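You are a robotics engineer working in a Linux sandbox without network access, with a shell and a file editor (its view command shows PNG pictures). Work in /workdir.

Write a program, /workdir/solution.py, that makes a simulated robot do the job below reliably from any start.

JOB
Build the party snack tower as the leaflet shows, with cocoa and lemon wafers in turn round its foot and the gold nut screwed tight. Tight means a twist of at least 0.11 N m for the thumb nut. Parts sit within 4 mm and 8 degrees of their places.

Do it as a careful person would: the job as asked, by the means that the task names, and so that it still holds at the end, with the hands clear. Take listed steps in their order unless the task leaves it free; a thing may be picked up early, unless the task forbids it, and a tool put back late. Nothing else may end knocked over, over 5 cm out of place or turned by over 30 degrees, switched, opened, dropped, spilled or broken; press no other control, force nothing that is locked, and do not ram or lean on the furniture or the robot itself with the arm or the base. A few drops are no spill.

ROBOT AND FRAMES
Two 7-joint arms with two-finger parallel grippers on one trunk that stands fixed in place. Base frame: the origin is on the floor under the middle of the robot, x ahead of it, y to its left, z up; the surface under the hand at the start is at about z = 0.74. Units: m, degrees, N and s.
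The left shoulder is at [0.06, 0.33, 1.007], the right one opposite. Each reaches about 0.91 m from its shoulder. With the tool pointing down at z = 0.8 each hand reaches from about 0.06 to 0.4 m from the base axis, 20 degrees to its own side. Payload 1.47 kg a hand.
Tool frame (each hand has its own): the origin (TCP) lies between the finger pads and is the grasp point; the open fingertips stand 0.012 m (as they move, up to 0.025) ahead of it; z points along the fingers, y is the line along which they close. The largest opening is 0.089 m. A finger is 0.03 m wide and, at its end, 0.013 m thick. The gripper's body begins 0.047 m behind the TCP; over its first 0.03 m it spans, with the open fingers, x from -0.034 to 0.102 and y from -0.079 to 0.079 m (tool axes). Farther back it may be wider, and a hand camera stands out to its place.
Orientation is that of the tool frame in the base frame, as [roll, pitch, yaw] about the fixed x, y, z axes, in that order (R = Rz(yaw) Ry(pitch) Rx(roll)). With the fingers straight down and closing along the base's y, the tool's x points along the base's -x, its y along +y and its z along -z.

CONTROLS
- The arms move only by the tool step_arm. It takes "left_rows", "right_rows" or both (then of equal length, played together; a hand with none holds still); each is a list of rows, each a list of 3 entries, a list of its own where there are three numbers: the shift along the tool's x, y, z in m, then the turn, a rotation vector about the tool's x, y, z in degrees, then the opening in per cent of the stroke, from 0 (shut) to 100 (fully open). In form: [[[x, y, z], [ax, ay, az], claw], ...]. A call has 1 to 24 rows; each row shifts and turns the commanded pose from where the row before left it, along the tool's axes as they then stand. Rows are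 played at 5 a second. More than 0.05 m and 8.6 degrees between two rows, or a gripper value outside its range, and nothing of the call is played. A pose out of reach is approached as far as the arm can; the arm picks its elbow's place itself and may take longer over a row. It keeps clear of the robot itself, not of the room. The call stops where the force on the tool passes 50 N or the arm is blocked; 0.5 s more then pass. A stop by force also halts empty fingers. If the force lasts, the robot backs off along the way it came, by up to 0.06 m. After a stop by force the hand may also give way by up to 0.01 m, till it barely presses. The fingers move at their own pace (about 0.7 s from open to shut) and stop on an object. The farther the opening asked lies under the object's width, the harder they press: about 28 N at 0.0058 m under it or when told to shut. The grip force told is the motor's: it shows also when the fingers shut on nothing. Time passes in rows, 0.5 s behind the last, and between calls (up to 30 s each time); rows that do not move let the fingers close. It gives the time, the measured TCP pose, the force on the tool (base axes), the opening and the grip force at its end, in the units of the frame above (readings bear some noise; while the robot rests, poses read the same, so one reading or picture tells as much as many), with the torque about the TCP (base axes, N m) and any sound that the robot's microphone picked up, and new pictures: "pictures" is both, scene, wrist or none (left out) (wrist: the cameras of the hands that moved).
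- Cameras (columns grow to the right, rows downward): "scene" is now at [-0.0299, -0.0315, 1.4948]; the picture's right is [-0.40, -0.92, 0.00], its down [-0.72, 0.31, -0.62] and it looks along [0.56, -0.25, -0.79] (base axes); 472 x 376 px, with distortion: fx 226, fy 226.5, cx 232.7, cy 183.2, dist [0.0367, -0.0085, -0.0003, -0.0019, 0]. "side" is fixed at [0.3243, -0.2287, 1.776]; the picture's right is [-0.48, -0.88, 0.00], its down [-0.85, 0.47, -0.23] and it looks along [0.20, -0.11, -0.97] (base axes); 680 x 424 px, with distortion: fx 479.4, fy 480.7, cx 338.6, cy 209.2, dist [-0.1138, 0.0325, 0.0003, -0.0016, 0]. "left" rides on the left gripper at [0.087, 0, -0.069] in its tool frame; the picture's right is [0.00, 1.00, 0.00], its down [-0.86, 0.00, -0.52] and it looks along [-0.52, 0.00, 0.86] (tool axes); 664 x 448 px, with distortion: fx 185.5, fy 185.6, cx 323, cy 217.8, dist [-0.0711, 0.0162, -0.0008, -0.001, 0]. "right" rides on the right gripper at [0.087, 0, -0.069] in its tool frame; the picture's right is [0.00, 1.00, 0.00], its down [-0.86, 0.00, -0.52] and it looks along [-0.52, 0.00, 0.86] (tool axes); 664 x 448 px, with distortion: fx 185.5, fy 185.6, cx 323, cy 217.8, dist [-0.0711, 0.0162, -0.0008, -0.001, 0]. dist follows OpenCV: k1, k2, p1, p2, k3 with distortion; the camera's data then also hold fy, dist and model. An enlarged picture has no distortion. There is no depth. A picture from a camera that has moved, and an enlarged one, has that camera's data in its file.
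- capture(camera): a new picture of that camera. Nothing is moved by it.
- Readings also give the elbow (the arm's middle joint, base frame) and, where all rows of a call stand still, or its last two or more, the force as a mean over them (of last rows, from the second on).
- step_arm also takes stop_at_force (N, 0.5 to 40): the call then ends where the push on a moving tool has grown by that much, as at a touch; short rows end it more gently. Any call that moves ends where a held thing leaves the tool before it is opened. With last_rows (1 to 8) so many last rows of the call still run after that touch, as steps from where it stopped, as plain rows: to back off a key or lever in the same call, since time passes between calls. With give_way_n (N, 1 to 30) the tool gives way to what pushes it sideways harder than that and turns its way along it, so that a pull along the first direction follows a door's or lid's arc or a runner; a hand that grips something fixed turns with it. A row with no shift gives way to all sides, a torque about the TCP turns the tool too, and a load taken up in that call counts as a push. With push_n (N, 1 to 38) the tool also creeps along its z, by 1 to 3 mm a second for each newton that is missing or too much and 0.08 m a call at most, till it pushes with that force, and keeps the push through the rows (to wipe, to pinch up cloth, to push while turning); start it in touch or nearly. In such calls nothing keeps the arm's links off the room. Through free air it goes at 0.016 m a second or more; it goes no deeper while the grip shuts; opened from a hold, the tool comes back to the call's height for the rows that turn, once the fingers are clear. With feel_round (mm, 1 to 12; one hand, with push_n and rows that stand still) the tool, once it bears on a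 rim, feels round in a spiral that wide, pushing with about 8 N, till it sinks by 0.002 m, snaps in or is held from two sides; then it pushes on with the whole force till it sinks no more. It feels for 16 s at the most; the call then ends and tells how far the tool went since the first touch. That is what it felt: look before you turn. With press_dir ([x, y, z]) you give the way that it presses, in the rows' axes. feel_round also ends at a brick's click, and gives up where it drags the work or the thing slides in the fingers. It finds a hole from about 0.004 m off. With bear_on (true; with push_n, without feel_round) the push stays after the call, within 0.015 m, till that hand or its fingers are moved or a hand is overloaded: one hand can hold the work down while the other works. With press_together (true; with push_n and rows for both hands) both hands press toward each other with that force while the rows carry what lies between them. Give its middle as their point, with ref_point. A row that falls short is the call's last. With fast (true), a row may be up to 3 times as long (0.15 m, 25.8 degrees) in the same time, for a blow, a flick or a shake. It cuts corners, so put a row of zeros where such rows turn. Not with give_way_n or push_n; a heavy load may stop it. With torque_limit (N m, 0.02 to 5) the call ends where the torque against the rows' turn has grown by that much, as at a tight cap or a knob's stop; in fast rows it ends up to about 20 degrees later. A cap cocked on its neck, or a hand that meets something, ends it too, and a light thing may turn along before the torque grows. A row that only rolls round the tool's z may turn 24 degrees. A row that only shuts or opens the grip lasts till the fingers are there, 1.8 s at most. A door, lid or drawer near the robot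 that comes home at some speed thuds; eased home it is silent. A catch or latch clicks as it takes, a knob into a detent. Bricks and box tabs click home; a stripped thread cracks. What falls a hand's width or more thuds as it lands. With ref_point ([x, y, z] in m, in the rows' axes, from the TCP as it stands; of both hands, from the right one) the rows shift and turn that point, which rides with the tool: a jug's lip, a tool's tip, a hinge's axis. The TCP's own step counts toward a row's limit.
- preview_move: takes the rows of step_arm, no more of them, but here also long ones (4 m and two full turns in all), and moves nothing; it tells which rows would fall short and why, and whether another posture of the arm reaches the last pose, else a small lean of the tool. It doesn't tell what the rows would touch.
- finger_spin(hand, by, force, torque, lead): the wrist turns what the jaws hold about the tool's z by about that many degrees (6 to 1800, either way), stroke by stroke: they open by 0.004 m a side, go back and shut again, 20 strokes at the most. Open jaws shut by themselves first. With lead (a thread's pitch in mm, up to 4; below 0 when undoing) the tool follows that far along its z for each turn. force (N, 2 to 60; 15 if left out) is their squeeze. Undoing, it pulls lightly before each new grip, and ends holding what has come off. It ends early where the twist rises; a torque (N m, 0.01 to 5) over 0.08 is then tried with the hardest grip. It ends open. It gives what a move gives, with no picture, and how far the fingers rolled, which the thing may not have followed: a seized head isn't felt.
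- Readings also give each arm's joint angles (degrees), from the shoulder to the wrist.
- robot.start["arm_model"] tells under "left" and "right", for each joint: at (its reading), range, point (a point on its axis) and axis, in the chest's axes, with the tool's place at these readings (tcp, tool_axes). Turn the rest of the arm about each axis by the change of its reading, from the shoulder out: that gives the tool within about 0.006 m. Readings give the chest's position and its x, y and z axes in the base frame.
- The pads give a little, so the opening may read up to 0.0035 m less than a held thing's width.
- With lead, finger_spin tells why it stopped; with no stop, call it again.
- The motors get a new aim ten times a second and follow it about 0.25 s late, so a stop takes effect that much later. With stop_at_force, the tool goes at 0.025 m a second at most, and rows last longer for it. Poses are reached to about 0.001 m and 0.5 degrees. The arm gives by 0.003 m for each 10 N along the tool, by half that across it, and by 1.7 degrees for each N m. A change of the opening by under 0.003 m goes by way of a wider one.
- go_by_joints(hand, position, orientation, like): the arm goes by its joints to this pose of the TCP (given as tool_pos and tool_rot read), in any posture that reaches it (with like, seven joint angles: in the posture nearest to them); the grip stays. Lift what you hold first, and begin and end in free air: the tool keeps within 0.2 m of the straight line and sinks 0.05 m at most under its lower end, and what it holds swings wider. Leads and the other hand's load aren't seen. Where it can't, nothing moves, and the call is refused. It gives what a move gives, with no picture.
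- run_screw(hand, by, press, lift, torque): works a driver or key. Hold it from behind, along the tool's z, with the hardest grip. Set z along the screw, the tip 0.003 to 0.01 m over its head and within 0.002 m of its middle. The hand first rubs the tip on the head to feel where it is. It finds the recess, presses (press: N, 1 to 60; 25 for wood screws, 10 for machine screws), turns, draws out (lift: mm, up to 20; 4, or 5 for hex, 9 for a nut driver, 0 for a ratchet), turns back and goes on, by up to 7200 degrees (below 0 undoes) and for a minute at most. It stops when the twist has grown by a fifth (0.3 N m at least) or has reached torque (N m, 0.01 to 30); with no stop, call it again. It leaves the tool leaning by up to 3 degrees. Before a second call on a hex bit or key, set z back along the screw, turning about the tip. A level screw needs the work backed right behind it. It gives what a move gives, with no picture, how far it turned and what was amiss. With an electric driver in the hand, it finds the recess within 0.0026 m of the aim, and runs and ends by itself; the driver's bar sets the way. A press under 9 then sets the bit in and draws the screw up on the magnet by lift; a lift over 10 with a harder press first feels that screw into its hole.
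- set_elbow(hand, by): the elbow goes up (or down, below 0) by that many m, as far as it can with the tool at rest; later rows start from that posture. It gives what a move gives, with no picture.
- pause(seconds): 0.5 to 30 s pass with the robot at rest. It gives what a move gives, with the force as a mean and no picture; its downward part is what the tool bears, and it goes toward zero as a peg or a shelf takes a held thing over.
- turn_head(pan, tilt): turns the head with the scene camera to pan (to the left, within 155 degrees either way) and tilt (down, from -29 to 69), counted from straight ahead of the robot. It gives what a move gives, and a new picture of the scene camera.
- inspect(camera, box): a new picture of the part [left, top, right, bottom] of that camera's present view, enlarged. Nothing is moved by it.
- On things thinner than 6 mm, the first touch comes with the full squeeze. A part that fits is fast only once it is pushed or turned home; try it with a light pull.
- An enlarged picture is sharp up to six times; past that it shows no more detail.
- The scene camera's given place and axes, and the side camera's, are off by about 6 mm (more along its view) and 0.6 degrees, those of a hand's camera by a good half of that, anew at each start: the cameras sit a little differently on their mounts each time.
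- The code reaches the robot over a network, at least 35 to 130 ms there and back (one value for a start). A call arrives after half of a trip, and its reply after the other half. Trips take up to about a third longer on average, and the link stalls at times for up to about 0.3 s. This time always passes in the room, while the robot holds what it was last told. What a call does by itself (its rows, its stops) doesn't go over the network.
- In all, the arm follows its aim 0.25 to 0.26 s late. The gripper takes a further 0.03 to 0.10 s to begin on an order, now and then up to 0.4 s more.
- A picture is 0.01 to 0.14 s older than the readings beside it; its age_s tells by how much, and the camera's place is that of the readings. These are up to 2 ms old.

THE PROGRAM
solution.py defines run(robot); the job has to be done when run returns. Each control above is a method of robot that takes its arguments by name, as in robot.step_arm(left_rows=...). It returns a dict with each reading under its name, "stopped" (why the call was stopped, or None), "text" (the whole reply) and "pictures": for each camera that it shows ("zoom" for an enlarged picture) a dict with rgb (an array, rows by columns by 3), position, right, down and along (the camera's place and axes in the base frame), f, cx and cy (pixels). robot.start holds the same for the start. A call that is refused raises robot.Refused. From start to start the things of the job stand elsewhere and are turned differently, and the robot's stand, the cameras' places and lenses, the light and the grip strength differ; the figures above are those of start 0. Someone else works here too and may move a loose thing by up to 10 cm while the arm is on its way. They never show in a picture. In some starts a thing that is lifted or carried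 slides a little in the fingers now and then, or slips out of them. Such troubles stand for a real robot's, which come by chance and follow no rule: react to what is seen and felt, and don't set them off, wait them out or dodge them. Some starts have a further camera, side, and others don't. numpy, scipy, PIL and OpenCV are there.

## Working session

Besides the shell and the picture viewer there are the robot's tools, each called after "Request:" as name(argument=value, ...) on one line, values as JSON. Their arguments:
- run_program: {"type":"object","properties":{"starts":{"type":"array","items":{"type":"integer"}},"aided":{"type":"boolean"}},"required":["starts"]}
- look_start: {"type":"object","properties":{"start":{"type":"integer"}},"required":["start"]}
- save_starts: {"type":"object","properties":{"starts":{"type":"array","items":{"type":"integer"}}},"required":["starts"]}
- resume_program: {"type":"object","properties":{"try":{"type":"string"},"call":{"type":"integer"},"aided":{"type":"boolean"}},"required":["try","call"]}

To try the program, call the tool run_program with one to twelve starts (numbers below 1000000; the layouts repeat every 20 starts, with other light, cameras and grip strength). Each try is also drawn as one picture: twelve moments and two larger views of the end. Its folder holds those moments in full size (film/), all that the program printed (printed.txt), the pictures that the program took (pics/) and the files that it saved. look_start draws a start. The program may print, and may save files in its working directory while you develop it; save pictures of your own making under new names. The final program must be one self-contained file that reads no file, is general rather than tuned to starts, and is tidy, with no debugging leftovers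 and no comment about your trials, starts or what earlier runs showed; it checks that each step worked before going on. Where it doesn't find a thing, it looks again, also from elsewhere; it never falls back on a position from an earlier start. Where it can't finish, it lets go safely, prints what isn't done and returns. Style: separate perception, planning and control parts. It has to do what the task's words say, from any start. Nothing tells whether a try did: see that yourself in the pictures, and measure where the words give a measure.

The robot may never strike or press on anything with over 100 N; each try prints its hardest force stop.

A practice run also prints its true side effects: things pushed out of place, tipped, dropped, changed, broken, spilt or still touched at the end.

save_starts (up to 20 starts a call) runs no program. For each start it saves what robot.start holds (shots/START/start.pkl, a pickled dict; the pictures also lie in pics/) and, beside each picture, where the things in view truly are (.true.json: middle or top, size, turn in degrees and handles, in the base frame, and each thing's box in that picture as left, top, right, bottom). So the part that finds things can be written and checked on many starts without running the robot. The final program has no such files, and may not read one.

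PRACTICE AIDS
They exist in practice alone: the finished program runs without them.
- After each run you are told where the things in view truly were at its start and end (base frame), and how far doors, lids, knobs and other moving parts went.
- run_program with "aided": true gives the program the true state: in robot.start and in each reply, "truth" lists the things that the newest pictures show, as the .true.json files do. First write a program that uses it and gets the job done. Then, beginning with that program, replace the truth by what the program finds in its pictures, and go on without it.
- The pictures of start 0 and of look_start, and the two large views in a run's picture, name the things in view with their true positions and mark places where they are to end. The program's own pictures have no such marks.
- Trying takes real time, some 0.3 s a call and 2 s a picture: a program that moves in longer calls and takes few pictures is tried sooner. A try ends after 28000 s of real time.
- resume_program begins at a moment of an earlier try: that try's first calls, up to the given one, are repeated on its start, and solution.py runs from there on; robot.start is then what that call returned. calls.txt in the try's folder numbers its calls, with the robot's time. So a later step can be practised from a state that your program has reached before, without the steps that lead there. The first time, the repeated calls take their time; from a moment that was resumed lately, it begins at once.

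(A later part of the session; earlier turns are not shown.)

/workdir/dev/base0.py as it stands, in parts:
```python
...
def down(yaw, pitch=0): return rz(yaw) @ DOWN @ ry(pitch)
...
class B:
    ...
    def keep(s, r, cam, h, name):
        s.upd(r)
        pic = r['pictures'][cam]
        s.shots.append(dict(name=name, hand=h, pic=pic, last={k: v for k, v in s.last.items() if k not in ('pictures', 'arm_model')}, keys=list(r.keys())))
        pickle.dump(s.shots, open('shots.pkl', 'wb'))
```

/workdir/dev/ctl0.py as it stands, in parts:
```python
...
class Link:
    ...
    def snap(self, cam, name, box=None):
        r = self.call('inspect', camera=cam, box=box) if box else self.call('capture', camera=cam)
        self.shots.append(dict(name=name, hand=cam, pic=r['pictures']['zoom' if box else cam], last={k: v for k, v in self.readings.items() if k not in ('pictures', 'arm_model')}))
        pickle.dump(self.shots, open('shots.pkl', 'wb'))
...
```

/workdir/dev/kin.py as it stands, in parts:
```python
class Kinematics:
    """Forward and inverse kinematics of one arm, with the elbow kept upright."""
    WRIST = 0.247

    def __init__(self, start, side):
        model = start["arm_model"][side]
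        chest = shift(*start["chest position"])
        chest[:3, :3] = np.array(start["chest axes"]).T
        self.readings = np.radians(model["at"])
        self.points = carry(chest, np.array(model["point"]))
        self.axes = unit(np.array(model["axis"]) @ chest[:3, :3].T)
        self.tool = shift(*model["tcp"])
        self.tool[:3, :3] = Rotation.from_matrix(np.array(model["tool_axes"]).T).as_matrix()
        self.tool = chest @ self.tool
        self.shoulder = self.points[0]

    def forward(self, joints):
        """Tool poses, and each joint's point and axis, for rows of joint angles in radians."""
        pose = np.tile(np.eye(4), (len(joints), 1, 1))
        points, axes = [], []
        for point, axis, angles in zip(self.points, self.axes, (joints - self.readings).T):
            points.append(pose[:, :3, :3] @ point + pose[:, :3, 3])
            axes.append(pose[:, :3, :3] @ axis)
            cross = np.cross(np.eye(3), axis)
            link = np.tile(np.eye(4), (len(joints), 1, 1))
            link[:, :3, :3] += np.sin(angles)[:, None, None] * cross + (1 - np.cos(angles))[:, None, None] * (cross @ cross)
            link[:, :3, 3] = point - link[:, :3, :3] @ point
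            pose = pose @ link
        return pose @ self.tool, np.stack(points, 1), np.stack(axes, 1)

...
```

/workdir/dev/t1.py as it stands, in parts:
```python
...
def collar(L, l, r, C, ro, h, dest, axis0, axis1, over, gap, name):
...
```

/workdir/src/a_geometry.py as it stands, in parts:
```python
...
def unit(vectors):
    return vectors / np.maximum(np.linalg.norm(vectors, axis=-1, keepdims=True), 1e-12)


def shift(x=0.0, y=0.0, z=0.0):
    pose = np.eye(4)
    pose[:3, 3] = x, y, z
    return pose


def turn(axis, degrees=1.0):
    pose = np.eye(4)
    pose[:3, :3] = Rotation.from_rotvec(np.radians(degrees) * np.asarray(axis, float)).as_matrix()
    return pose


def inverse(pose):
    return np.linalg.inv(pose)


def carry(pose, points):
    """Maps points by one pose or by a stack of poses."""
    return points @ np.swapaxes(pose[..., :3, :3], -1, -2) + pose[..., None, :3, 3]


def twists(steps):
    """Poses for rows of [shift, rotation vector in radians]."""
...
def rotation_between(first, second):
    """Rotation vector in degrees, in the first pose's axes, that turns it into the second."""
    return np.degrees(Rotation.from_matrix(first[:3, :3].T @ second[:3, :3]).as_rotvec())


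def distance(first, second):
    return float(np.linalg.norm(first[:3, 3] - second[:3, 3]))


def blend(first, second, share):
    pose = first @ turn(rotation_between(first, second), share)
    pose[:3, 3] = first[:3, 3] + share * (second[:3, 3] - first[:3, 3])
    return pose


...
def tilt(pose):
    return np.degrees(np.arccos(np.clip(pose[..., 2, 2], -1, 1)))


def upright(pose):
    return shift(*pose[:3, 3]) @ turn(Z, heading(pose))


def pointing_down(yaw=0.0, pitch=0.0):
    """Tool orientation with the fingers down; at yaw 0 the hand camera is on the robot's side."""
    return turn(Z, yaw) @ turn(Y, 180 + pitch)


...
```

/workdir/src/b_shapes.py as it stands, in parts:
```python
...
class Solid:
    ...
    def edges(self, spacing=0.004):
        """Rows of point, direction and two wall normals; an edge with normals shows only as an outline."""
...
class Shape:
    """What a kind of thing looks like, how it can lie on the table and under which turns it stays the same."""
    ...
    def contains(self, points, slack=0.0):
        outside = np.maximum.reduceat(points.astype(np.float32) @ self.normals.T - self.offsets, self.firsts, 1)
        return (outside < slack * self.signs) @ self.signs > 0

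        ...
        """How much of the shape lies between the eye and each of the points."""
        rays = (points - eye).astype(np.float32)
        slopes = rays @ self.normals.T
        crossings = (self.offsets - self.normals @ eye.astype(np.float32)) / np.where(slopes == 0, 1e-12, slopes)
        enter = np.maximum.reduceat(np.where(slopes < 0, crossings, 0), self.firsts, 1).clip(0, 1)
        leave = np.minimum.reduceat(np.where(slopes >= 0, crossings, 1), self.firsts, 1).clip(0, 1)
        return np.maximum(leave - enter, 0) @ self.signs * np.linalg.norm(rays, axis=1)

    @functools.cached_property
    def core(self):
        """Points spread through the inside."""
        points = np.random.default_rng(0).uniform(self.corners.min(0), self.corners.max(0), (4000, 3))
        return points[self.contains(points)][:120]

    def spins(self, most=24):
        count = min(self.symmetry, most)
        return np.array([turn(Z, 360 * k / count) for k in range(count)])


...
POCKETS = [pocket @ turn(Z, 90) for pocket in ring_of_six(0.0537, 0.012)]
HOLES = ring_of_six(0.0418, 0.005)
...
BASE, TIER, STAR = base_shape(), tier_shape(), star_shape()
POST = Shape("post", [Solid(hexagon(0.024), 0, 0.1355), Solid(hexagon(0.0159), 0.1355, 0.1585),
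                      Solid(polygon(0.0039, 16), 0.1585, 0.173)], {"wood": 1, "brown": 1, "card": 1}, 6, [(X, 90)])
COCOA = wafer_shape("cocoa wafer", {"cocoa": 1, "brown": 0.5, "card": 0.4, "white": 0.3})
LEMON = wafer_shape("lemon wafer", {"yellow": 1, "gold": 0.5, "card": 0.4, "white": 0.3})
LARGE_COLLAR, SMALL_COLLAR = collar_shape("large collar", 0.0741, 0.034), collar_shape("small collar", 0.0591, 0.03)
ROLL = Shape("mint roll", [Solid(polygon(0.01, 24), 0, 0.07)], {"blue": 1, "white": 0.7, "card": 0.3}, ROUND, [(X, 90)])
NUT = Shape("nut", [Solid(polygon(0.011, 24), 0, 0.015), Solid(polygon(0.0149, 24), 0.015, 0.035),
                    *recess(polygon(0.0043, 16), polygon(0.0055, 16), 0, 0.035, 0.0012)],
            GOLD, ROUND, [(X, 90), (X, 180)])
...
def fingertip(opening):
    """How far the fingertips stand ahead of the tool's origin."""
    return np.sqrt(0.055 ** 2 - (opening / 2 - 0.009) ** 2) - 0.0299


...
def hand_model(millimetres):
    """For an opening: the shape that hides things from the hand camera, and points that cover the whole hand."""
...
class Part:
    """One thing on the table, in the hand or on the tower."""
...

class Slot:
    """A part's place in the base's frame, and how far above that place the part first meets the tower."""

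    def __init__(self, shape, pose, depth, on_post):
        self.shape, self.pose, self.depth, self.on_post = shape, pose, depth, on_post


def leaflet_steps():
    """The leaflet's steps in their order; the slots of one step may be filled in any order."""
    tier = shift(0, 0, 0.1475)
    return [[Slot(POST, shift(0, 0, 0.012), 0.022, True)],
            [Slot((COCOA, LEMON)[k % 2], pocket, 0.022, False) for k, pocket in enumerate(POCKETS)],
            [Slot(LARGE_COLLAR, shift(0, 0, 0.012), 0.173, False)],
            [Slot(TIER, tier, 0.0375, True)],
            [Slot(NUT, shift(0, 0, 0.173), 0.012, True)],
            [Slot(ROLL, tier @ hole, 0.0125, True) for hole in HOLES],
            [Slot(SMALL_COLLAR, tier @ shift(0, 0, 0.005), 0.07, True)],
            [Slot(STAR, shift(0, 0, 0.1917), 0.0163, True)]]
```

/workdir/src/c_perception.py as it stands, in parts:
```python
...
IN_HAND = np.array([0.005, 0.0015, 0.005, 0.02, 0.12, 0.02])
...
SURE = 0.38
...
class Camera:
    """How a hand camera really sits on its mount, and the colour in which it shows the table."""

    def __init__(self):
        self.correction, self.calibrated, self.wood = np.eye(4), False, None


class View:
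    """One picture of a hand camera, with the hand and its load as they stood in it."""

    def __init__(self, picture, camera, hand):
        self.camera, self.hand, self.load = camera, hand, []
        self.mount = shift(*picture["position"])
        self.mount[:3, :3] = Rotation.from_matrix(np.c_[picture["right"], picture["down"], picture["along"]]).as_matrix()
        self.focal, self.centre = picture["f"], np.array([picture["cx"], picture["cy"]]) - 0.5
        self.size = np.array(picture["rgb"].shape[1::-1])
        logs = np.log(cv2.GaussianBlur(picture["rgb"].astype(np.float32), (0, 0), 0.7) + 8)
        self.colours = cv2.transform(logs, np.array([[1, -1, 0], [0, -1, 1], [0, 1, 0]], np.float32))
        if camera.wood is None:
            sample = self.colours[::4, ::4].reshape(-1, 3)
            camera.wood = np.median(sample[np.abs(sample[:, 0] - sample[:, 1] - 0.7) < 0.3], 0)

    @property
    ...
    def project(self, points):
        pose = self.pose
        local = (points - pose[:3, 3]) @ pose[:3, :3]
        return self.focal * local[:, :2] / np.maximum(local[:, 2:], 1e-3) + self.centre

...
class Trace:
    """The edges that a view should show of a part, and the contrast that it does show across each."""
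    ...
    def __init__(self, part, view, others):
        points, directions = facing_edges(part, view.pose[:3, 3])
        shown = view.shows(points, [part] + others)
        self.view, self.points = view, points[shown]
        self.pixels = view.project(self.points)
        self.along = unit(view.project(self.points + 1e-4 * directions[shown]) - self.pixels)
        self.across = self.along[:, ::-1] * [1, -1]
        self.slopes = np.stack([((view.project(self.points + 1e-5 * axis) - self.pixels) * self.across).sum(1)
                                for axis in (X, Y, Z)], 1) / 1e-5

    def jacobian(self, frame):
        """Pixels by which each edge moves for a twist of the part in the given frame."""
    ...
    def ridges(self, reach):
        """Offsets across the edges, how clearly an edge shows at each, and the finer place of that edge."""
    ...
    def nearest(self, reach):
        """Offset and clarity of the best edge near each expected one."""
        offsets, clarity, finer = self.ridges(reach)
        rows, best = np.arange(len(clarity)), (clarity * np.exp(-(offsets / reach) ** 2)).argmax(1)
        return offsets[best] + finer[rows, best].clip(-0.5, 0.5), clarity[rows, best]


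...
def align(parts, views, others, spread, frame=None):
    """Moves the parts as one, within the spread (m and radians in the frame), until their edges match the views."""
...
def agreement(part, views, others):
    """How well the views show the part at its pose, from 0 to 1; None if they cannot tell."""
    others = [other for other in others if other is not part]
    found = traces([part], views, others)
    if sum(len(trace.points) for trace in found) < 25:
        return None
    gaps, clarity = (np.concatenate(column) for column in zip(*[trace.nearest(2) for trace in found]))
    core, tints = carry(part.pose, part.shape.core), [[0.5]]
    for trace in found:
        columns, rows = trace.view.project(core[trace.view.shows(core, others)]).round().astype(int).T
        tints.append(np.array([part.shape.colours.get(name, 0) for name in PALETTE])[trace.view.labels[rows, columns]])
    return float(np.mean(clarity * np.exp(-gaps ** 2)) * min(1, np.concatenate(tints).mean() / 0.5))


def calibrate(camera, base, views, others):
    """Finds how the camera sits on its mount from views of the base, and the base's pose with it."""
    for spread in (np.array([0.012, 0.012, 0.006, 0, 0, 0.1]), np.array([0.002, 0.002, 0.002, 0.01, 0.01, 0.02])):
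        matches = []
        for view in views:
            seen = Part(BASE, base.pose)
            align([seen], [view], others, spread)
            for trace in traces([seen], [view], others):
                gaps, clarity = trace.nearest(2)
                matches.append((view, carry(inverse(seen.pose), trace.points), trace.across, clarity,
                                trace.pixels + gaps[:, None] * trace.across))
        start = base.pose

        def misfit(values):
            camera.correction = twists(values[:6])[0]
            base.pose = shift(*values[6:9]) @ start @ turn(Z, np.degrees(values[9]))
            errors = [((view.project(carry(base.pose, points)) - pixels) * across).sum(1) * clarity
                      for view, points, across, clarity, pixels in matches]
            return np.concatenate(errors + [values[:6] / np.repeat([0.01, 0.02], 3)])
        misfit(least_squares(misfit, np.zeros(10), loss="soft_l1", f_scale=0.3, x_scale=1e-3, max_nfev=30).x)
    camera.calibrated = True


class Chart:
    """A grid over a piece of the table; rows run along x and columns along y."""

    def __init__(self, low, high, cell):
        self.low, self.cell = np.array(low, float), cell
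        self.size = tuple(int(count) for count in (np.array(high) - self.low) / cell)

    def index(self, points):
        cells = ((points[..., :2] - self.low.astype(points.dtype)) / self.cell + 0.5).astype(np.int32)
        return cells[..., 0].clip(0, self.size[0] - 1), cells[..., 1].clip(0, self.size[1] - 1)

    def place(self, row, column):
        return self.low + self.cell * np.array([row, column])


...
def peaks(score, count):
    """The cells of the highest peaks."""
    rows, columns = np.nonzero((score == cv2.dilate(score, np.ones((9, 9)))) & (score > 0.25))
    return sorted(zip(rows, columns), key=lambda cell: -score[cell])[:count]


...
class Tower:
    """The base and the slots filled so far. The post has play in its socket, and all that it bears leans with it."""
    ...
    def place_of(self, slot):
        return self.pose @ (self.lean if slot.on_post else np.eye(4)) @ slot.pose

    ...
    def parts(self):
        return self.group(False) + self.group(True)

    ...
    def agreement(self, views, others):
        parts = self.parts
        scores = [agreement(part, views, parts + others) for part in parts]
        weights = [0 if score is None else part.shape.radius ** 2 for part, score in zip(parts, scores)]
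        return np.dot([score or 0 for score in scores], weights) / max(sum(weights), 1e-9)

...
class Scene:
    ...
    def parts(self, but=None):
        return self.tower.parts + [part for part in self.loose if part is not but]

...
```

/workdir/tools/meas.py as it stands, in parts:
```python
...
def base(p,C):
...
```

```bash
cd /workdir && python3 - <<'E'
s=open('src/b_shapes.py').read()
s=s.replace('''    def spins(self, most=24):''','''    @functools.cached_property
    def cloud(self):
        """Points that cover the outside closely."""
        points = np.vstack([solid.skin(0.0022) for solid in self.solids if solid.sign > 0])
        points = points[np.unique((points / 0.001).round(), axis=0, return_index=True)[1]]
        return points[self.contains(points, 0.0002)].astype(np.float32)

    def spins(self, most=24):''')
s=s[:s.index('class Slot:')]+'''class Slot:
    """A part's place in the base's frame.

    Coming down, the part first meets the tower `depth` above that place; within `play` of it, it may be let go.
    """

    def __init__(self, shape, pose, depth, play, on_post=True):
        self.shape, self.pose, self.depth, self.play, self.on_post = shape, pose, depth, play, on_post


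def leaflet_steps():
    """The leaflet's steps in their order; the slots of one step may be filled in any order."""
    tier = shift(0, 0, 0.1475)
    return [[Slot(POST, shift(0, 0, 0.012), 0.022, 0.01)],
            [Slot((COCOA, LEMON)[k % 2], pocket, 0.022, 0.01, False) for k, pocket in enumerate(POCKETS)],
            [Slot(LARGE_COLLAR, shift(0, 0, 0.012), 0.092, 0.052, False)],
            [Slot(TIER, tier, 0.0375, 0.01)],
            [Slot(NUT, shift(0, 0, 0.173), 0.012, 0.0098)],
            [Slot(ROLL, tier @ hole, 0.0125, 0.006) for hole in HOLES],
            [Slot(SMALL_COLLAR, tier @ shift(0, 0, 0.005), 0.07, 0.01)],
            [Slot(STAR, shift(0, 0, 0.1917), 0.0163, 0.008)]]
'''
s=s.replace("NUT = Shape(",'COLLARS = (LARGE_COLLAR, SMALL_COLLAR)\nNUT = Shape(')
open('src/b_shapes.py','w').write(s)

s=open('src/a_geometry.py').read()
s=s.replace('''def carry(pose, points):''','''def raised(pose, height):
    return shift(0, 0, height) @ pose


def carry(pose, points):''').rstrip('\n')+'\n'
open('src/a_geometry.py','w').write(s)

s=open('src/c_perception.py').read()
s=s.replace('''            camera.wood = np.median(sample[np.abs(sample[:, 0] - sample[:, 1] - 0.7) < 0.3], 0)
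''','''            warmth = sample[:, 0] - sample[:, 1]
            camera.wood = np.median(sample[np.abs(warmth - np.percentile(warmth, 72)) < 0.18], 0)
''')
s=s.replace("self.correction, self.calibrated, self.wood = np.eye(4), False, None","self.correction, self.wood = np.eye(4), None")
s=s.replace('''                                for axis in (X, Y, Z)], 1) / 1e-5
''','''                                for axis in (X, Y, Z)], 1) / 1e-5
        self.grain = max(1.0, 0.0005 * view.focal / np.linalg.norm(part.middle - view.pose[:3, 3]))
''')
s=s.replace('''        """Offset and clarity of the best edge near each expected one."""
        offsets, clarity, finer = self.ridges(reach)
''','''        """Offset and clarity of the best edge near each expected one; the reach widens in close views."""
        reach = round(2 * reach * self.grain) / 2
        offsets, clarity, finer = self.ridges(reach)
''')
s=s.replace('''    gaps, clarity = (np.concatenate(column) for column in zip(*[trace.nearest(2) for trace in found]))
    core, tints = carry(part.pose, part.shape.core), [[0.5]]
    for trace in found:
''','''    core, matches, tints = carry(part.pose, part.shape.core), [], [[0.5]]
    for trace in found:
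        gaps, clarity = trace.nearest(2)
        matches.append(clarity * np.exp(-(gaps / trace.grain) ** 2))
''')
s=s.replace("return float(np.mean(clarity * np.exp(-gaps ** 2)) * min(1, np.concatenate(tints).mean() / 0.5))","return float(np.concatenate(matches).mean() * min(1, np.concatenate(tints).mean() / 0.5))")
a=s.index('def calibrate(');b=s.index('class Chart:')
s=s[:a]+'''def calibrate(camera, base, views, others):
    """Finds how the camera sits on its mount from views of the base, and the base's pose with it."""
    for spread in (np.array([0.012, 0.012, 0.006, 0, 0, 0.1]), np.array([0.002, 0.002, 0.002, 0.01, 0.01, 0.02])):
        matches = []
        for view in views:
            seen = Part(BASE, base.pose)
            align([seen], [view], others, spread)
            if (agreement(seen, [view], others) or 0) > SURE:
                trace = Trace(seen, view, others)
                gaps, clarity = trace.nearest(2)
                matches.append((view, carry(inverse(seen.pose), trace.points), trace.across,
                                trace.pixels + gaps[:, None] * trace.across, clarity / np.hypot(1, 2 * gaps)))
        start = base.pose

        def misfit(values):
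            camera.correction = twists(values[:6])[0]
            base.pose = shift(*values[6:9]) @ start @ turn(Z, np.degrees(values[9]))
            errors = [((view.project(carry(base.pose, points)) - pixels) * across).sum(1) * weights
                      for view, points, across, pixels, weights in matches]
            return np.concatenate(errors + [values / np.array([0.002] * 3 + [0.004] * 3 + [0.02] * 3 + [0.2])])
        misfit(least_squares(misfit, np.zeros(10), x_scale=1e-3, max_nfev=20).x)


'''+s[b:]
s=s.replace('''    def __init__(self):
        self.chart, self.table = Chart((0.1, -0.9), (1.1, 0.35), 0.003), 0.74
        self.tower, self.loose = Tower(np.eye(4)), []
        self.bare, self.backdrop = np.zeros(self.chart.size, bool), np.zeros(self.chart.size, np.float32)
''','''    def __init__(self):
        self.chart, self.table = Chart((0.05, -1.0), (1.1, 0.4), 0.003), 0.74
        self.tower, self.loose = Tower(np.eye(4)), []
        self.bare, self.backdrop = np.zeros(self.chart.size, bool), np.full(self.chart.size, POST.height, np.float32)
''')
s+='''

def follow_load(load, view, others):
    """Fits a part in the fingers to the view, from where it last sat; tells how well the view shows it."""
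    tool = view.hand.pose
    frame, fits = tool @ shift(0, 0, 0.015), []
    slides = [np.eye(4)] + [shift(0, 0, drop) @ turn(Y, swing) for drop in (0, 0.008) for swing in (0, 14, -14)][1:]
    for slide in slides:
        part = Part(load.shape, frame @ slide @ inverse(frame) @ tool @ load.pose)
        align([part], [view], others, IN_HAND, frame)
        fits.append((agreement(part, [view], others) or 0, part))
        if fits[0][0] > 1.3 * SURE:
            break
    score, part = max(fits, key=lambda fit: fit[0])
    if score > SURE:
        load.pose = inverse(tool) @ part.pose
    view.load = [Part(load.shape, tool @ load.pose)]
    return score
'''
open('src/c_perception.py','w').write(s)
E
cat > src/d_planning.py <<'E'


# ======================================================================================================
# Planning
# ======================================================================================================

class Mishap(Exception):
    """A step did not go as planned."""


class Kinematics:
    """Forward and inverse kinematics of one arm, with the elbow kept upright."""
    WRIST = 0.247
    LOW, HIGH = np.array([[-140, -105, -90, 16, -120, 8, -172], [140, 105, 90, 168, 120, 160, 172]])

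    def __init__(self, start, side):
        model = start["arm_model"][side]
        chest = shift(*start["chest position"])
        chest[:3, :3] = np.array(start["chest axes"]).T
        self.readings = np.radians(model["at"])
        self.points = carry(chest, np.array(model["point"]))
        self.axes = unit(np.array(model["axis"]) @ chest[:3, :3].T)
        self.tool = chest @ pose_of(model["tcp"], np.array(model["tool_axes"]).T)
        self.shoulder = self.points[0]

    def forward(self, joints):
        """Tool poses, and each joint's point and axis, for rows of joint angles in radians."""
        pose, points, axes = np.tile(np.eye(4), (len(joints), 1, 1)), [], []
        for point, axis, angles in zip(self.points, self.axes, (joints - self.readings).T[..., None, None]):
            points.append(pose[:, :3, :3] @ point + pose[:, :3, 3])
            axes.append(pose[:, :3, :3] @ axis)
            cross, link = np.cross(np.eye(3), axis), np.tile(np.eye(4), (len(joints), 1, 1))
            link[:, :3, :3] += np.sin(angles) * cross + (1 - np.cos(angles)) * (cross @ cross)
            link[:, :3, 3] = point - link[:, :3, :3] @ point
            pose = pose @ link
        return pose @ self.tool, np.stack(points, 1), np.stack(axes, 1)

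    def solve(self, tools):
        """Joint angles for a stack of tool poses, and by how many degrees each stays inside the easy range."""
        goal, along, free = tools[:, :3, 3], tools[:, :3, 2], [0, 1, 3, 4, 5]
        wrist = goal - self.WRIST * along - self.shoulder
        joints = np.tile(np.radians([0.0, 10, 0, 90, 0, 70, 0]), (len(tools), 1))
        joints[:, 0] = np.arctan2(wrist[:, 1], wrist[:, 0]) * np.sign(self.axes[0, 2])
        for _ in range(18):
            pose, points, axes = self.forward(joints)
            error = np.c_[goal - pose[:, :3, 3], 0.3 * (along - pose[:, :3, 2])]
            slopes = np.concatenate([np.cross(axes[:, free], pose[:, None, :3, 3] - points[:, free]),
                                     0.3 * np.cross(axes[:, free], pose[:, None, :3, 2])], 2)
            step = np.linalg.solve(slopes @ slopes.swapaxes(1, 2) + 1e-4 * np.eye(5), slopes @ error[..., None])[..., 0]
            joints[:, free] += step / np.maximum(1, np.abs(step).max(1, keepdims=True) / 0.35)
        have, want = pose[:, :3, 0], tools[:, :3, 0]
        joints[:, 6] = np.arctan2((np.cross(have, want) * axes[:, 6]).sum(1), (have * want).sum(1))
        margin = np.minimum(np.degrees(joints) - self.LOW, self.HIGH - np.degrees(joints)).min(1)
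        return joints, np.where(np.linalg.norm(error, axis=1) < 0.001, margin, -90.0)

    def first_reached(self, tools):
        """The first of the tool poses that the arm reaches with ease."""
        tools = np.array(tools)
        reached = np.flatnonzero(self.solve(tools)[1] > 1)
        if not len(reached):
            raise Mishap("a place is out of reach")
        return tools[reached[0]]


class Terrain:
    """The heights of all that stands on the table, widened by each of a row of safety margins.

    What is clear of it at one pose is clear all the way straight up from there.
    """

    def __init__(self, scene, parts, chart, widenings, ground):
        backdrop = scene.backdrop[scene.chart.index(chart.low + chart.cell * np.indices(chart.size).transpose(1, 2, 0))]
        heights = np.where(backdrop > 0, scene.table + backdrop, ground).astype(np.float32)
        for part in parts:
            points = carry(part.pose, part.shape.cloud)
            points = points[np.argsort(points[:, 2])]
            cells = chart.index(points)
            heights[cells] = np.maximum(heights[cells], points[:, 2])
        self.chart, self.layers = chart, {}
        for count in range(1, max(widenings) + 1):
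            heights = cv2.dilate(heights, cv2.getStructuringElement(cv2.MORPH_CROSS if count % 2 == 0 else cv2.MORPH_RECT, (3, 3)))
            if count in widenings:
                self.layers[count * chart.cell] = heights + count * chart.cell

    def clearance(self, poses, points):
        """For each pose, the widest margin that the points keep."""
        world = carry(poses.astype(np.float32), points.astype(np.float32))
        cells, result = self.chart.index(world), np.zeros(len(poses))
        for margin, heights in self.layers.items():
            result[(world[..., 2] > heights[cells]).all(1)] = margin
        return result


class Grip:
    """A way to take a part.

    The fingers close across `width`, and reach `lead` past the point about which the hand leans. They stay above
    `floor` in the part's frame. A grip that is not `final` only serves to stand the part somewhere handier.
    """

    def __init__(self, width, point, yaw=0, leans=(0, 15, 30, 45, 60, 90), lead=0.01, floor=-1.0, final=True, cost=0):
        self.width, self.floor, self.final, self.cost = width, floor, final, cost
        self.wide, self.loose = width + 0.013, max(width + 0.007 * (width > 0.005), 0.006)
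        self.tools = np.array([shift(*point) @ pointing_down(yaw, lean) @ shift(0, 0, lead - fingertip(width))
                               for lean in sorted({*leans, *(-lean for lean in leans)})])


def collar_grips(collar, lean):
    point = (0, collar.corners[:, 1].max() - 0.001, collar.height - 0.008)
    return [Grip(0.002, point, yaw, leans, lead=0, final=leans == (lean,))
            for yaw in (0, 180) for leans in ((lean,), (15 - 15 * (lean > 0), 35))]


WAFER_GRIPS = [Grip(0.04, (0, 0.008, 0.08), 90), Grip(0.04, (0, -0.008, 0.08), 90),
               Grip(0.02, (0, 0, 0.08), final=False)]
GRIPS = {
    POST: [Grip(0.024, (0, 0, 0.1185)), Grip(0.0277, (0, 0, 0.1185), 90, (45, 60, 90), cost=10)],
    COCOA: WAFER_GRIPS,
    LEMON: WAFER_GRIPS,
    LARGE_COLLAR: collar_grips(LARGE_COLLAR, 19),
    TIER: [Grip(0.032, (0, 0, 0.0187), yaw, (0, 12), lead=0, floor=0.0187) for yaw in (0, 30)],
    NUT: [Grip(0.03, (0, 0, 0.025), leans=(0,), lead=0.008),
          Grip(0.03, (0, 0, 0.025), leans=(20, 45, 60, 90, 135), lead=0.008, final=False)],
    ROLL: [Grip(0.02, (0, 0, 0.059))],
    SMALL_COLLAR: collar_grips(SMALL_COLLAR, 0),
    STAR: [Grip(0.008, (0, 0, 0.065)), Grip(0.0453, (0, 0, 0.069), 90, (45, 60, 90), lead=0.005, cost=10)],
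}


class Load(Part):
    """A part in the fingers, with its pose in the tool's frame."""

    def __init__(self, shape, pose, grip):
        super().__init__(shape, pose)
        self.grip = grip


def hand_points(opening, load=None):
    skin = hand_model(round(1000 * opening))[1]
    return skin if load is None else np.r_[skin, carry(load.pose, load.shape.edges[:, :3])]


def slot_spins(slot, load):
    """Turns of the part about its axis that are as good as the slot's own pose."""
    if slot.shape in COLLARS:
        finger = inverse(load.pose) @ [0, 0, 0.0075, 1]
        return BASE.spins() @ turn(Z, -np.degrees(np.arctan2(finger[1], finger[0])))
    return BASE.spins() if slot.shape is STAR else slot.shape.spins()


class Planner:
    """Chooses grips, places and ways through the air for one arm."""

    def __init__(self, kinematics, scene):
        self.kinematics, self.scene = kinematics, scene

    def site(self, centre, parts):
        chart = Chart(centre[:2] - 0.3, centre[:2] + 0.3, 0.0015)
        near = [part for part in parts if np.linalg.norm(part.middle - centre) < 0.45]
        return Terrain(self.scene, near, chart, (1, 2, 3, 5, 8, 13), 0.0)

    def strain(self, tools, opening, terrain, lift=0.1):
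        """How awkward each tool pose is; infinite where the hand has no room or cannot come straight down."""
        costs = np.full(len(tools), np.inf)
        level = np.flatnonzero((tilt(tools) > 117) & (np.abs(tools[:, 2, 1]) < 0.4))
        if len(level):
            tools = tools[level]
            column = np.concatenate([raised(tools, height) for height in (0, lift, lift + 0.07)])
            margins = self.kinematics.solve(column)[1].reshape(3, -1)
            ease, room = margins[:2].min(0), terrain.clearance(tools, hand_points(opening))
            cost = (0.04 / np.maximum(room, 1e-4) + 0.4 * np.maximum(0, 15 - ease) + 4 * (margins[2] < 2)
                    + (180 - tilt(tools)) / 8)
            costs[level] = np.where((room > 0) & (ease > 3), cost, np.inf)
        return costs

    def takes(self, part):
        """For each grip and lean, the easiest way to take the part: (cost, tool pose, load)."""
        terrain, options = self.site(part.middle, self.scene.parts(but=part)), []
        for grip in GRIPS[part.shape]:
            tools = (part.pose @ part.shape.spins() @ grip.tools[:, None]).reshape(-1, 4, 4)
            tips = np.array([[x, y, fingertip(grip.width)] for x in (-0.015, 0.015) for y in (-0.02, 0.02)])
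            floor = max(self.scene.table + 0.002, part.pose[2, 3] + grip.floor)
            rises = np.maximum(0, floor - carry(tools, tips)[..., 2].min(1))
            tools[:, 2, 3] += rises
            costs = self.strain(tools, grip.wide, terrain) + grip.cost + 200 * rises + np.where(rises > 0.019, np.inf, 0)
            for cost, row in zip(costs.reshape(len(grip.tools), -1), tools.reshape(len(grip.tools), -1, 4, 4)):
                if np.isfinite(cost.min()):
                    tool = row[cost.argmin()]
                    options.append((cost.min(), tool, Load(part.shape, inverse(tool) @ part.pose, grip)))
        return sorted(options, key=lambda option: option[0])

    def fittings(self, loads, slots):
        """For each load, the easiest way to set it into one of the slots: (cost, slot, spin)."""
        tower, found = self.scene.tower, []
        terrain = self.site(tower.pose[:3, 3], self.scene.loose if slots[0].shape in COLLARS else self.scene.parts())
        for load in loads:
            ways = [(slot, spin) for slot in slots if slot.shape is load.shape for spin in slot_spins(slot, load)]
            if not (ways and load.grip.final):
                found.append((np.inf, None, None))
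                continue
            tools = np.array([raised(tower.place_of(slot) @ spin @ inverse(load.pose), 0.03 * (slot.shape is LARGE_COLLAR))
                              for slot, spin in ways])
            costs = self.strain(tools, load.grip.loose, terrain, ways[0][0].depth + 0.06)
            found.append((costs.min(), *ways[costs.argmin()]))
        return found

    def free_spots(self, shape, but):
        """Places on bare wood with room round them, near the tower and within easy reach."""
        chart, free = self.scene.chart, np.uint8(self.scene.bare & (self.scene.backdrop == 0))
        if but is not None:
            free[chart.index(carry(but.pose, but.shape.cloud))] = 1
        for part in self.scene.parts(but):
            free[chart.index(carry(part.pose, part.shape.cloud))] = 0
        radius = np.linalg.norm(shape.corners[:, :2], axis=1).max()
        room = cv2.distanceTransform(free, cv2.DIST_L2, 5) * chart.cell - radius
        places = chart.low + chart.cell * np.indices(chart.size).transpose(1, 2, 0)
        reach = np.linalg.norm(places - self.kinematics.shoulder[:2], axis=-1)
        score = np.where(room > 0.015, 1 + 4 * np.minimum(room, 0.07) - np.abs(reach - 0.5), 0).astype(np.float32)
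        return [shift(*chart.place(*cell), self.scene.table) for cell in peaks(score, 4)]

    def standings(self, loads, rest, but=None):
        """For each load, the easiest way to put it on the table in the given rest: (cost, the part's pose)."""
        found = [(np.inf, None)] * len(loads)
        for spot in self.free_spots(loads[0].shape, but):
            terrain = self.site(spot[:3, 3], self.scene.parts(but))
            poses = np.array([spot @ turn(Z, yaw) @ rest for yaw in range(0, 360, 30)])
            for index, load in enumerate(loads):
                costs = self.strain(poses @ inverse(load.pose), load.grip.wide, terrain)
                found[index] = min(found[index], (costs.min(), poses[costs.argmin()]), key=lambda way: way[0])
        return found

    def choose(self, parts, slots):
        """The part to take next, the tool's pose for it and the load that results.

        Where no grip leads straight into a slot, one is chosen with which the part can be stood on the table.
        """
        options = {part: self.takes(part)[:10] for part in parts}
        ways = [(cost, part, tool, load) for part in parts for cost, tool, load in options[part]]
        totals = [way[0] + fitting[0] for way, fitting in zip(ways, self.fittings([way[3] for way in ways], slots))]
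        if np.isfinite(totals).any():
            return ways[int(np.argmin(totals))][1:]
        for index, part in itertools.product(range(2), parts):
            if options[part] and index < len(part.shape.rests):
                stands = self.standings([load for _, _, load in options[part]], part.shape.rests[index], part)
                totals = [option[0] + stand[0] for option, stand in zip(options[part], stands)]
                if np.isfinite(totals).any():
                    return (part, *options[part][int(np.argmin(totals))][1:])
        raise Mishap(f"there is no way to take the {parts[0].shape.name}")

    def route(self, start, goal, points):
        """Poses that lead up from the start, across by the joints, and to a place straight above the goal."""
        scene, lifts = self.scene, np.array([0, 0.025, 0.05, 0.08, 0.11, 0.15, 0.19, 0.24, 0.3])
        chart = Chart(scene.chart.low, scene.chart.place(*scene.chart.size), 0.005)
        terrain = Terrain(scene, scene.parts(), chart, (1, 2, 5), scene.table)

        def stops(poses, costs):
            joints, margins = self.kinematics.solve(np.array(poses))
            return [stop for stop, margin in zip(zip(costs, poses, joints), margins) if margin > -3]

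        def room(first, second):
            count = 4 + int(np.degrees(np.abs(second - first) * [3, 3, 3, 3, 2, 2, 1]).max() / 8)
            return terrain.clearance(self.kinematics.forward(np.linspace(first, second, count))[0], points).min()

        ups, downs = (stops([raised(pose, lift) for lift in lifts], lifts) for pose in (start, goal))
        middle = (start[:3, 3] + goal[:3, 3] + self.kinematics.shoulder) / 3 + 0.1 * X
        vias = stops([shift(*middle[:2], scene.table + height) @ pointing_down(180, 10) for height in (0.3, 0.42)], (0.4, 0.5))
        routes = [(up, down) for up in ups for down in downs] + list(itertools.product(ups, vias, downs))
        legs = functools.cache(lambda first, second: room(np.array(first), np.array(second)))
        for margin in (0.02, 0.009, 0.004):
            for way in sorted(routes, key=lambda way: sum(stop[0] for stop in way)):
                if all(legs(tuple(a[2]), tuple(b[2])) > margin for a, b in zip(way, way[1:])):
                    return [stop[1] for stop in way]
        raise Mishap("there is no clear way through the air")
E
python3 - <<'E'
s=open('/workdir/src/a_geometry.py').read()
s=s.replace('''def inverse(pose):''','''def pose_of(position, axes):
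    """The pose at a position whose axes are nearest to the given columns."""
    pose = shift(*position)
    pose[:3, :3] = Rotation.from_matrix(axes).as_matrix()
    return pose


def inverse(pose):''')
open('/workdir/src/a_geometry.py','w').write(s)
s=open('/workdir/src/c_perception.py').read()
s=s.replace('''        self.mount = shift(*picture["position"])
        self.mount[:3, :3] = Rotation.from_matrix(np.c_[picture["right"], picture["down"], picture["along"]]).as_matrix()
''','''        self.mount = camera_pose(picture)
''')
s=s.replace('''class View:''','''def camera_pose(picture):
    return pose_of(picture["position"], np.c_[picture["right"], picture["down"], picture["along"]])


class View:''')
open('/workdir/src/c_perception.py','w').write(s)
E
cat > src/e_control.py <<'E'


# ======================================================================================================
# Control
# ======================================================================================================

class Arm:
    """One arm with its gripper and its camera."""
    STROKE = 0.0888

    def __init__(self, robot, side):
        self.robot, self.side, self.readings = robot, side, dict(robot.start)
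        self.kinematics, self.camera = Kinematics(robot.start, side), Camera()
        self.lens = robot.start["pictures"][side]
        self.mount = inverse(self.pose) @ camera_pose(self.lens)
        self.aim, self.width, self.load = self.pose, self.reading("opening"), None

    def call(self, control, **arguments):
        try:
            reply = getattr(self.robot, control)(**arguments)
        except self.robot.Refused as refusal:
            self.aim = self.pose
            raise Mishap(f"{control} was refused: {refusal}") from refusal
        self.readings.update(reply)
        return reply

    def reading(self, name):
        return self.readings[f"{self.side}_{name}"]

    @property
    def pose(self):
        return pose_of(self.reading("tool_pos"),
                       Rotation.from_euler("xyz", self.reading("tool_rot"), degrees=True).as_matrix())

    def check_load(self):
        if self.load is not None:
            opening, width = self.reading("opening"), self.load.grip.width
            if not max(0.0012, width - 0.006) < opening < width + 0.006:
                name, self.load = self.load.shape.name, None
                raise Mishap(f"the {name} is not in the fingers")

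    def play(self, path, **options):
        """Plays one row for each pose of the path; tells whether the arm went all the way."""
        for first in range(0, len(path), 24):
            rows = []
            for pose in path[first:first + 24]:
                rows.append([(inverse(self.aim) @ pose)[:3, 3].tolist(), rotation_between(self.aim, pose).tolist(),
                             float(np.clip(100 * self.width / self.STROKE, 0, 100))])
                self.aim = pose
            stopped = self.call("step_arm", **{f"{self.side}_rows": rows}, pictures="none", **options)["stopped"]
            if stopped or "push_n" in options or distance(self.aim, self.pose) > 0.006:
                self.aim = self.pose
            self.check_load()
            if stopped:
                return False
        return True

    def glide(self, goal, stride=0.012, **options):
        """Goes along a straight line; tells whether the arm got there."""
        count = int(max(distance(self.aim, goal) / stride, np.linalg.norm(rotation_between(self.aim, goal)) / 4)) + 1
        return self.play([blend(self.aim, goal, (k + 1) / count) for k in range(count)], **options)

    def feel_to(self, goal, force=6, stride=0.005):
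        """Goes slowly along a straight line and stops at a touch; tells whether the arm got there."""
        return self.glide(goal, stride, stop_at_force=force)

    def settle(self, goal):
        """Takes out what is left of the tool's error at a goal close by."""
        for _ in range(3):
            self.call("pause", seconds=0.5)
            self.aim = self.pose
            if distance(self.aim, goal) < 0.0005 and np.linalg.norm(rotation_between(self.aim, goal)) < 0.5:
                break
            self.glide(goal, 0.002)

    def swing(self, goal):
        """Goes by the joints."""
        joints = np.degrees(self.kinematics.solve(goal[None])[0][0])
        angles = Rotation.from_matrix(goal[:3, :3]).as_euler("xyz", degrees=True)
        reply = self.call("go_by_joints", hand=self.side, position=goal[:3, 3].tolist(),
                          orientation=angles.tolist(), like=joints.tolist())
        self.aim = self.pose if reply["stopped"] else goal
        self.check_load()
        if reply["stopped"]:
            raise Mishap(f"the arm stopped on its way: {reply['stopped']}")

    def set_fingers(self, width):
        if width != self.width:
            self.width = width
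            self.play([self.aim])

    def let_go(self):
        width, self.load = self.load.grip.loose, None
        self.set_fingers(width)

    def look(self, points):
        """A view, enlarged as far as it still holds the points."""
        self.call("pause", seconds=0.5)
        self.check_load()
        size = np.array(self.lens["rgb"].shape[1::-1])
        local = carry(inverse(self.pose @ self.mount), points)
        pixels = self.lens["f"] * local[:, :2] / np.maximum(local[:, 2:], 0.02) + [self.lens["cx"], self.lens["cy"]]
        low, high = pixels.min(0).clip(0, size), pixels.max(0).clip(0, size)
        half = size * np.clip(((high - low + 20) / size).max(), 0.42, 0.7) / 2
        middle = ((low + high) / 2).clip(half, size - half)
        box = [int(value) for value in np.r_[middle - half, middle + half]]
        picture = self.call("inspect", camera=self.side, box=box)["pictures"]["zoom"]
        return View(picture, self.camera, Part(hand_model(round(1000 * self.reading("opening")))[0], self.pose))
E
```

```text
(no output)
```

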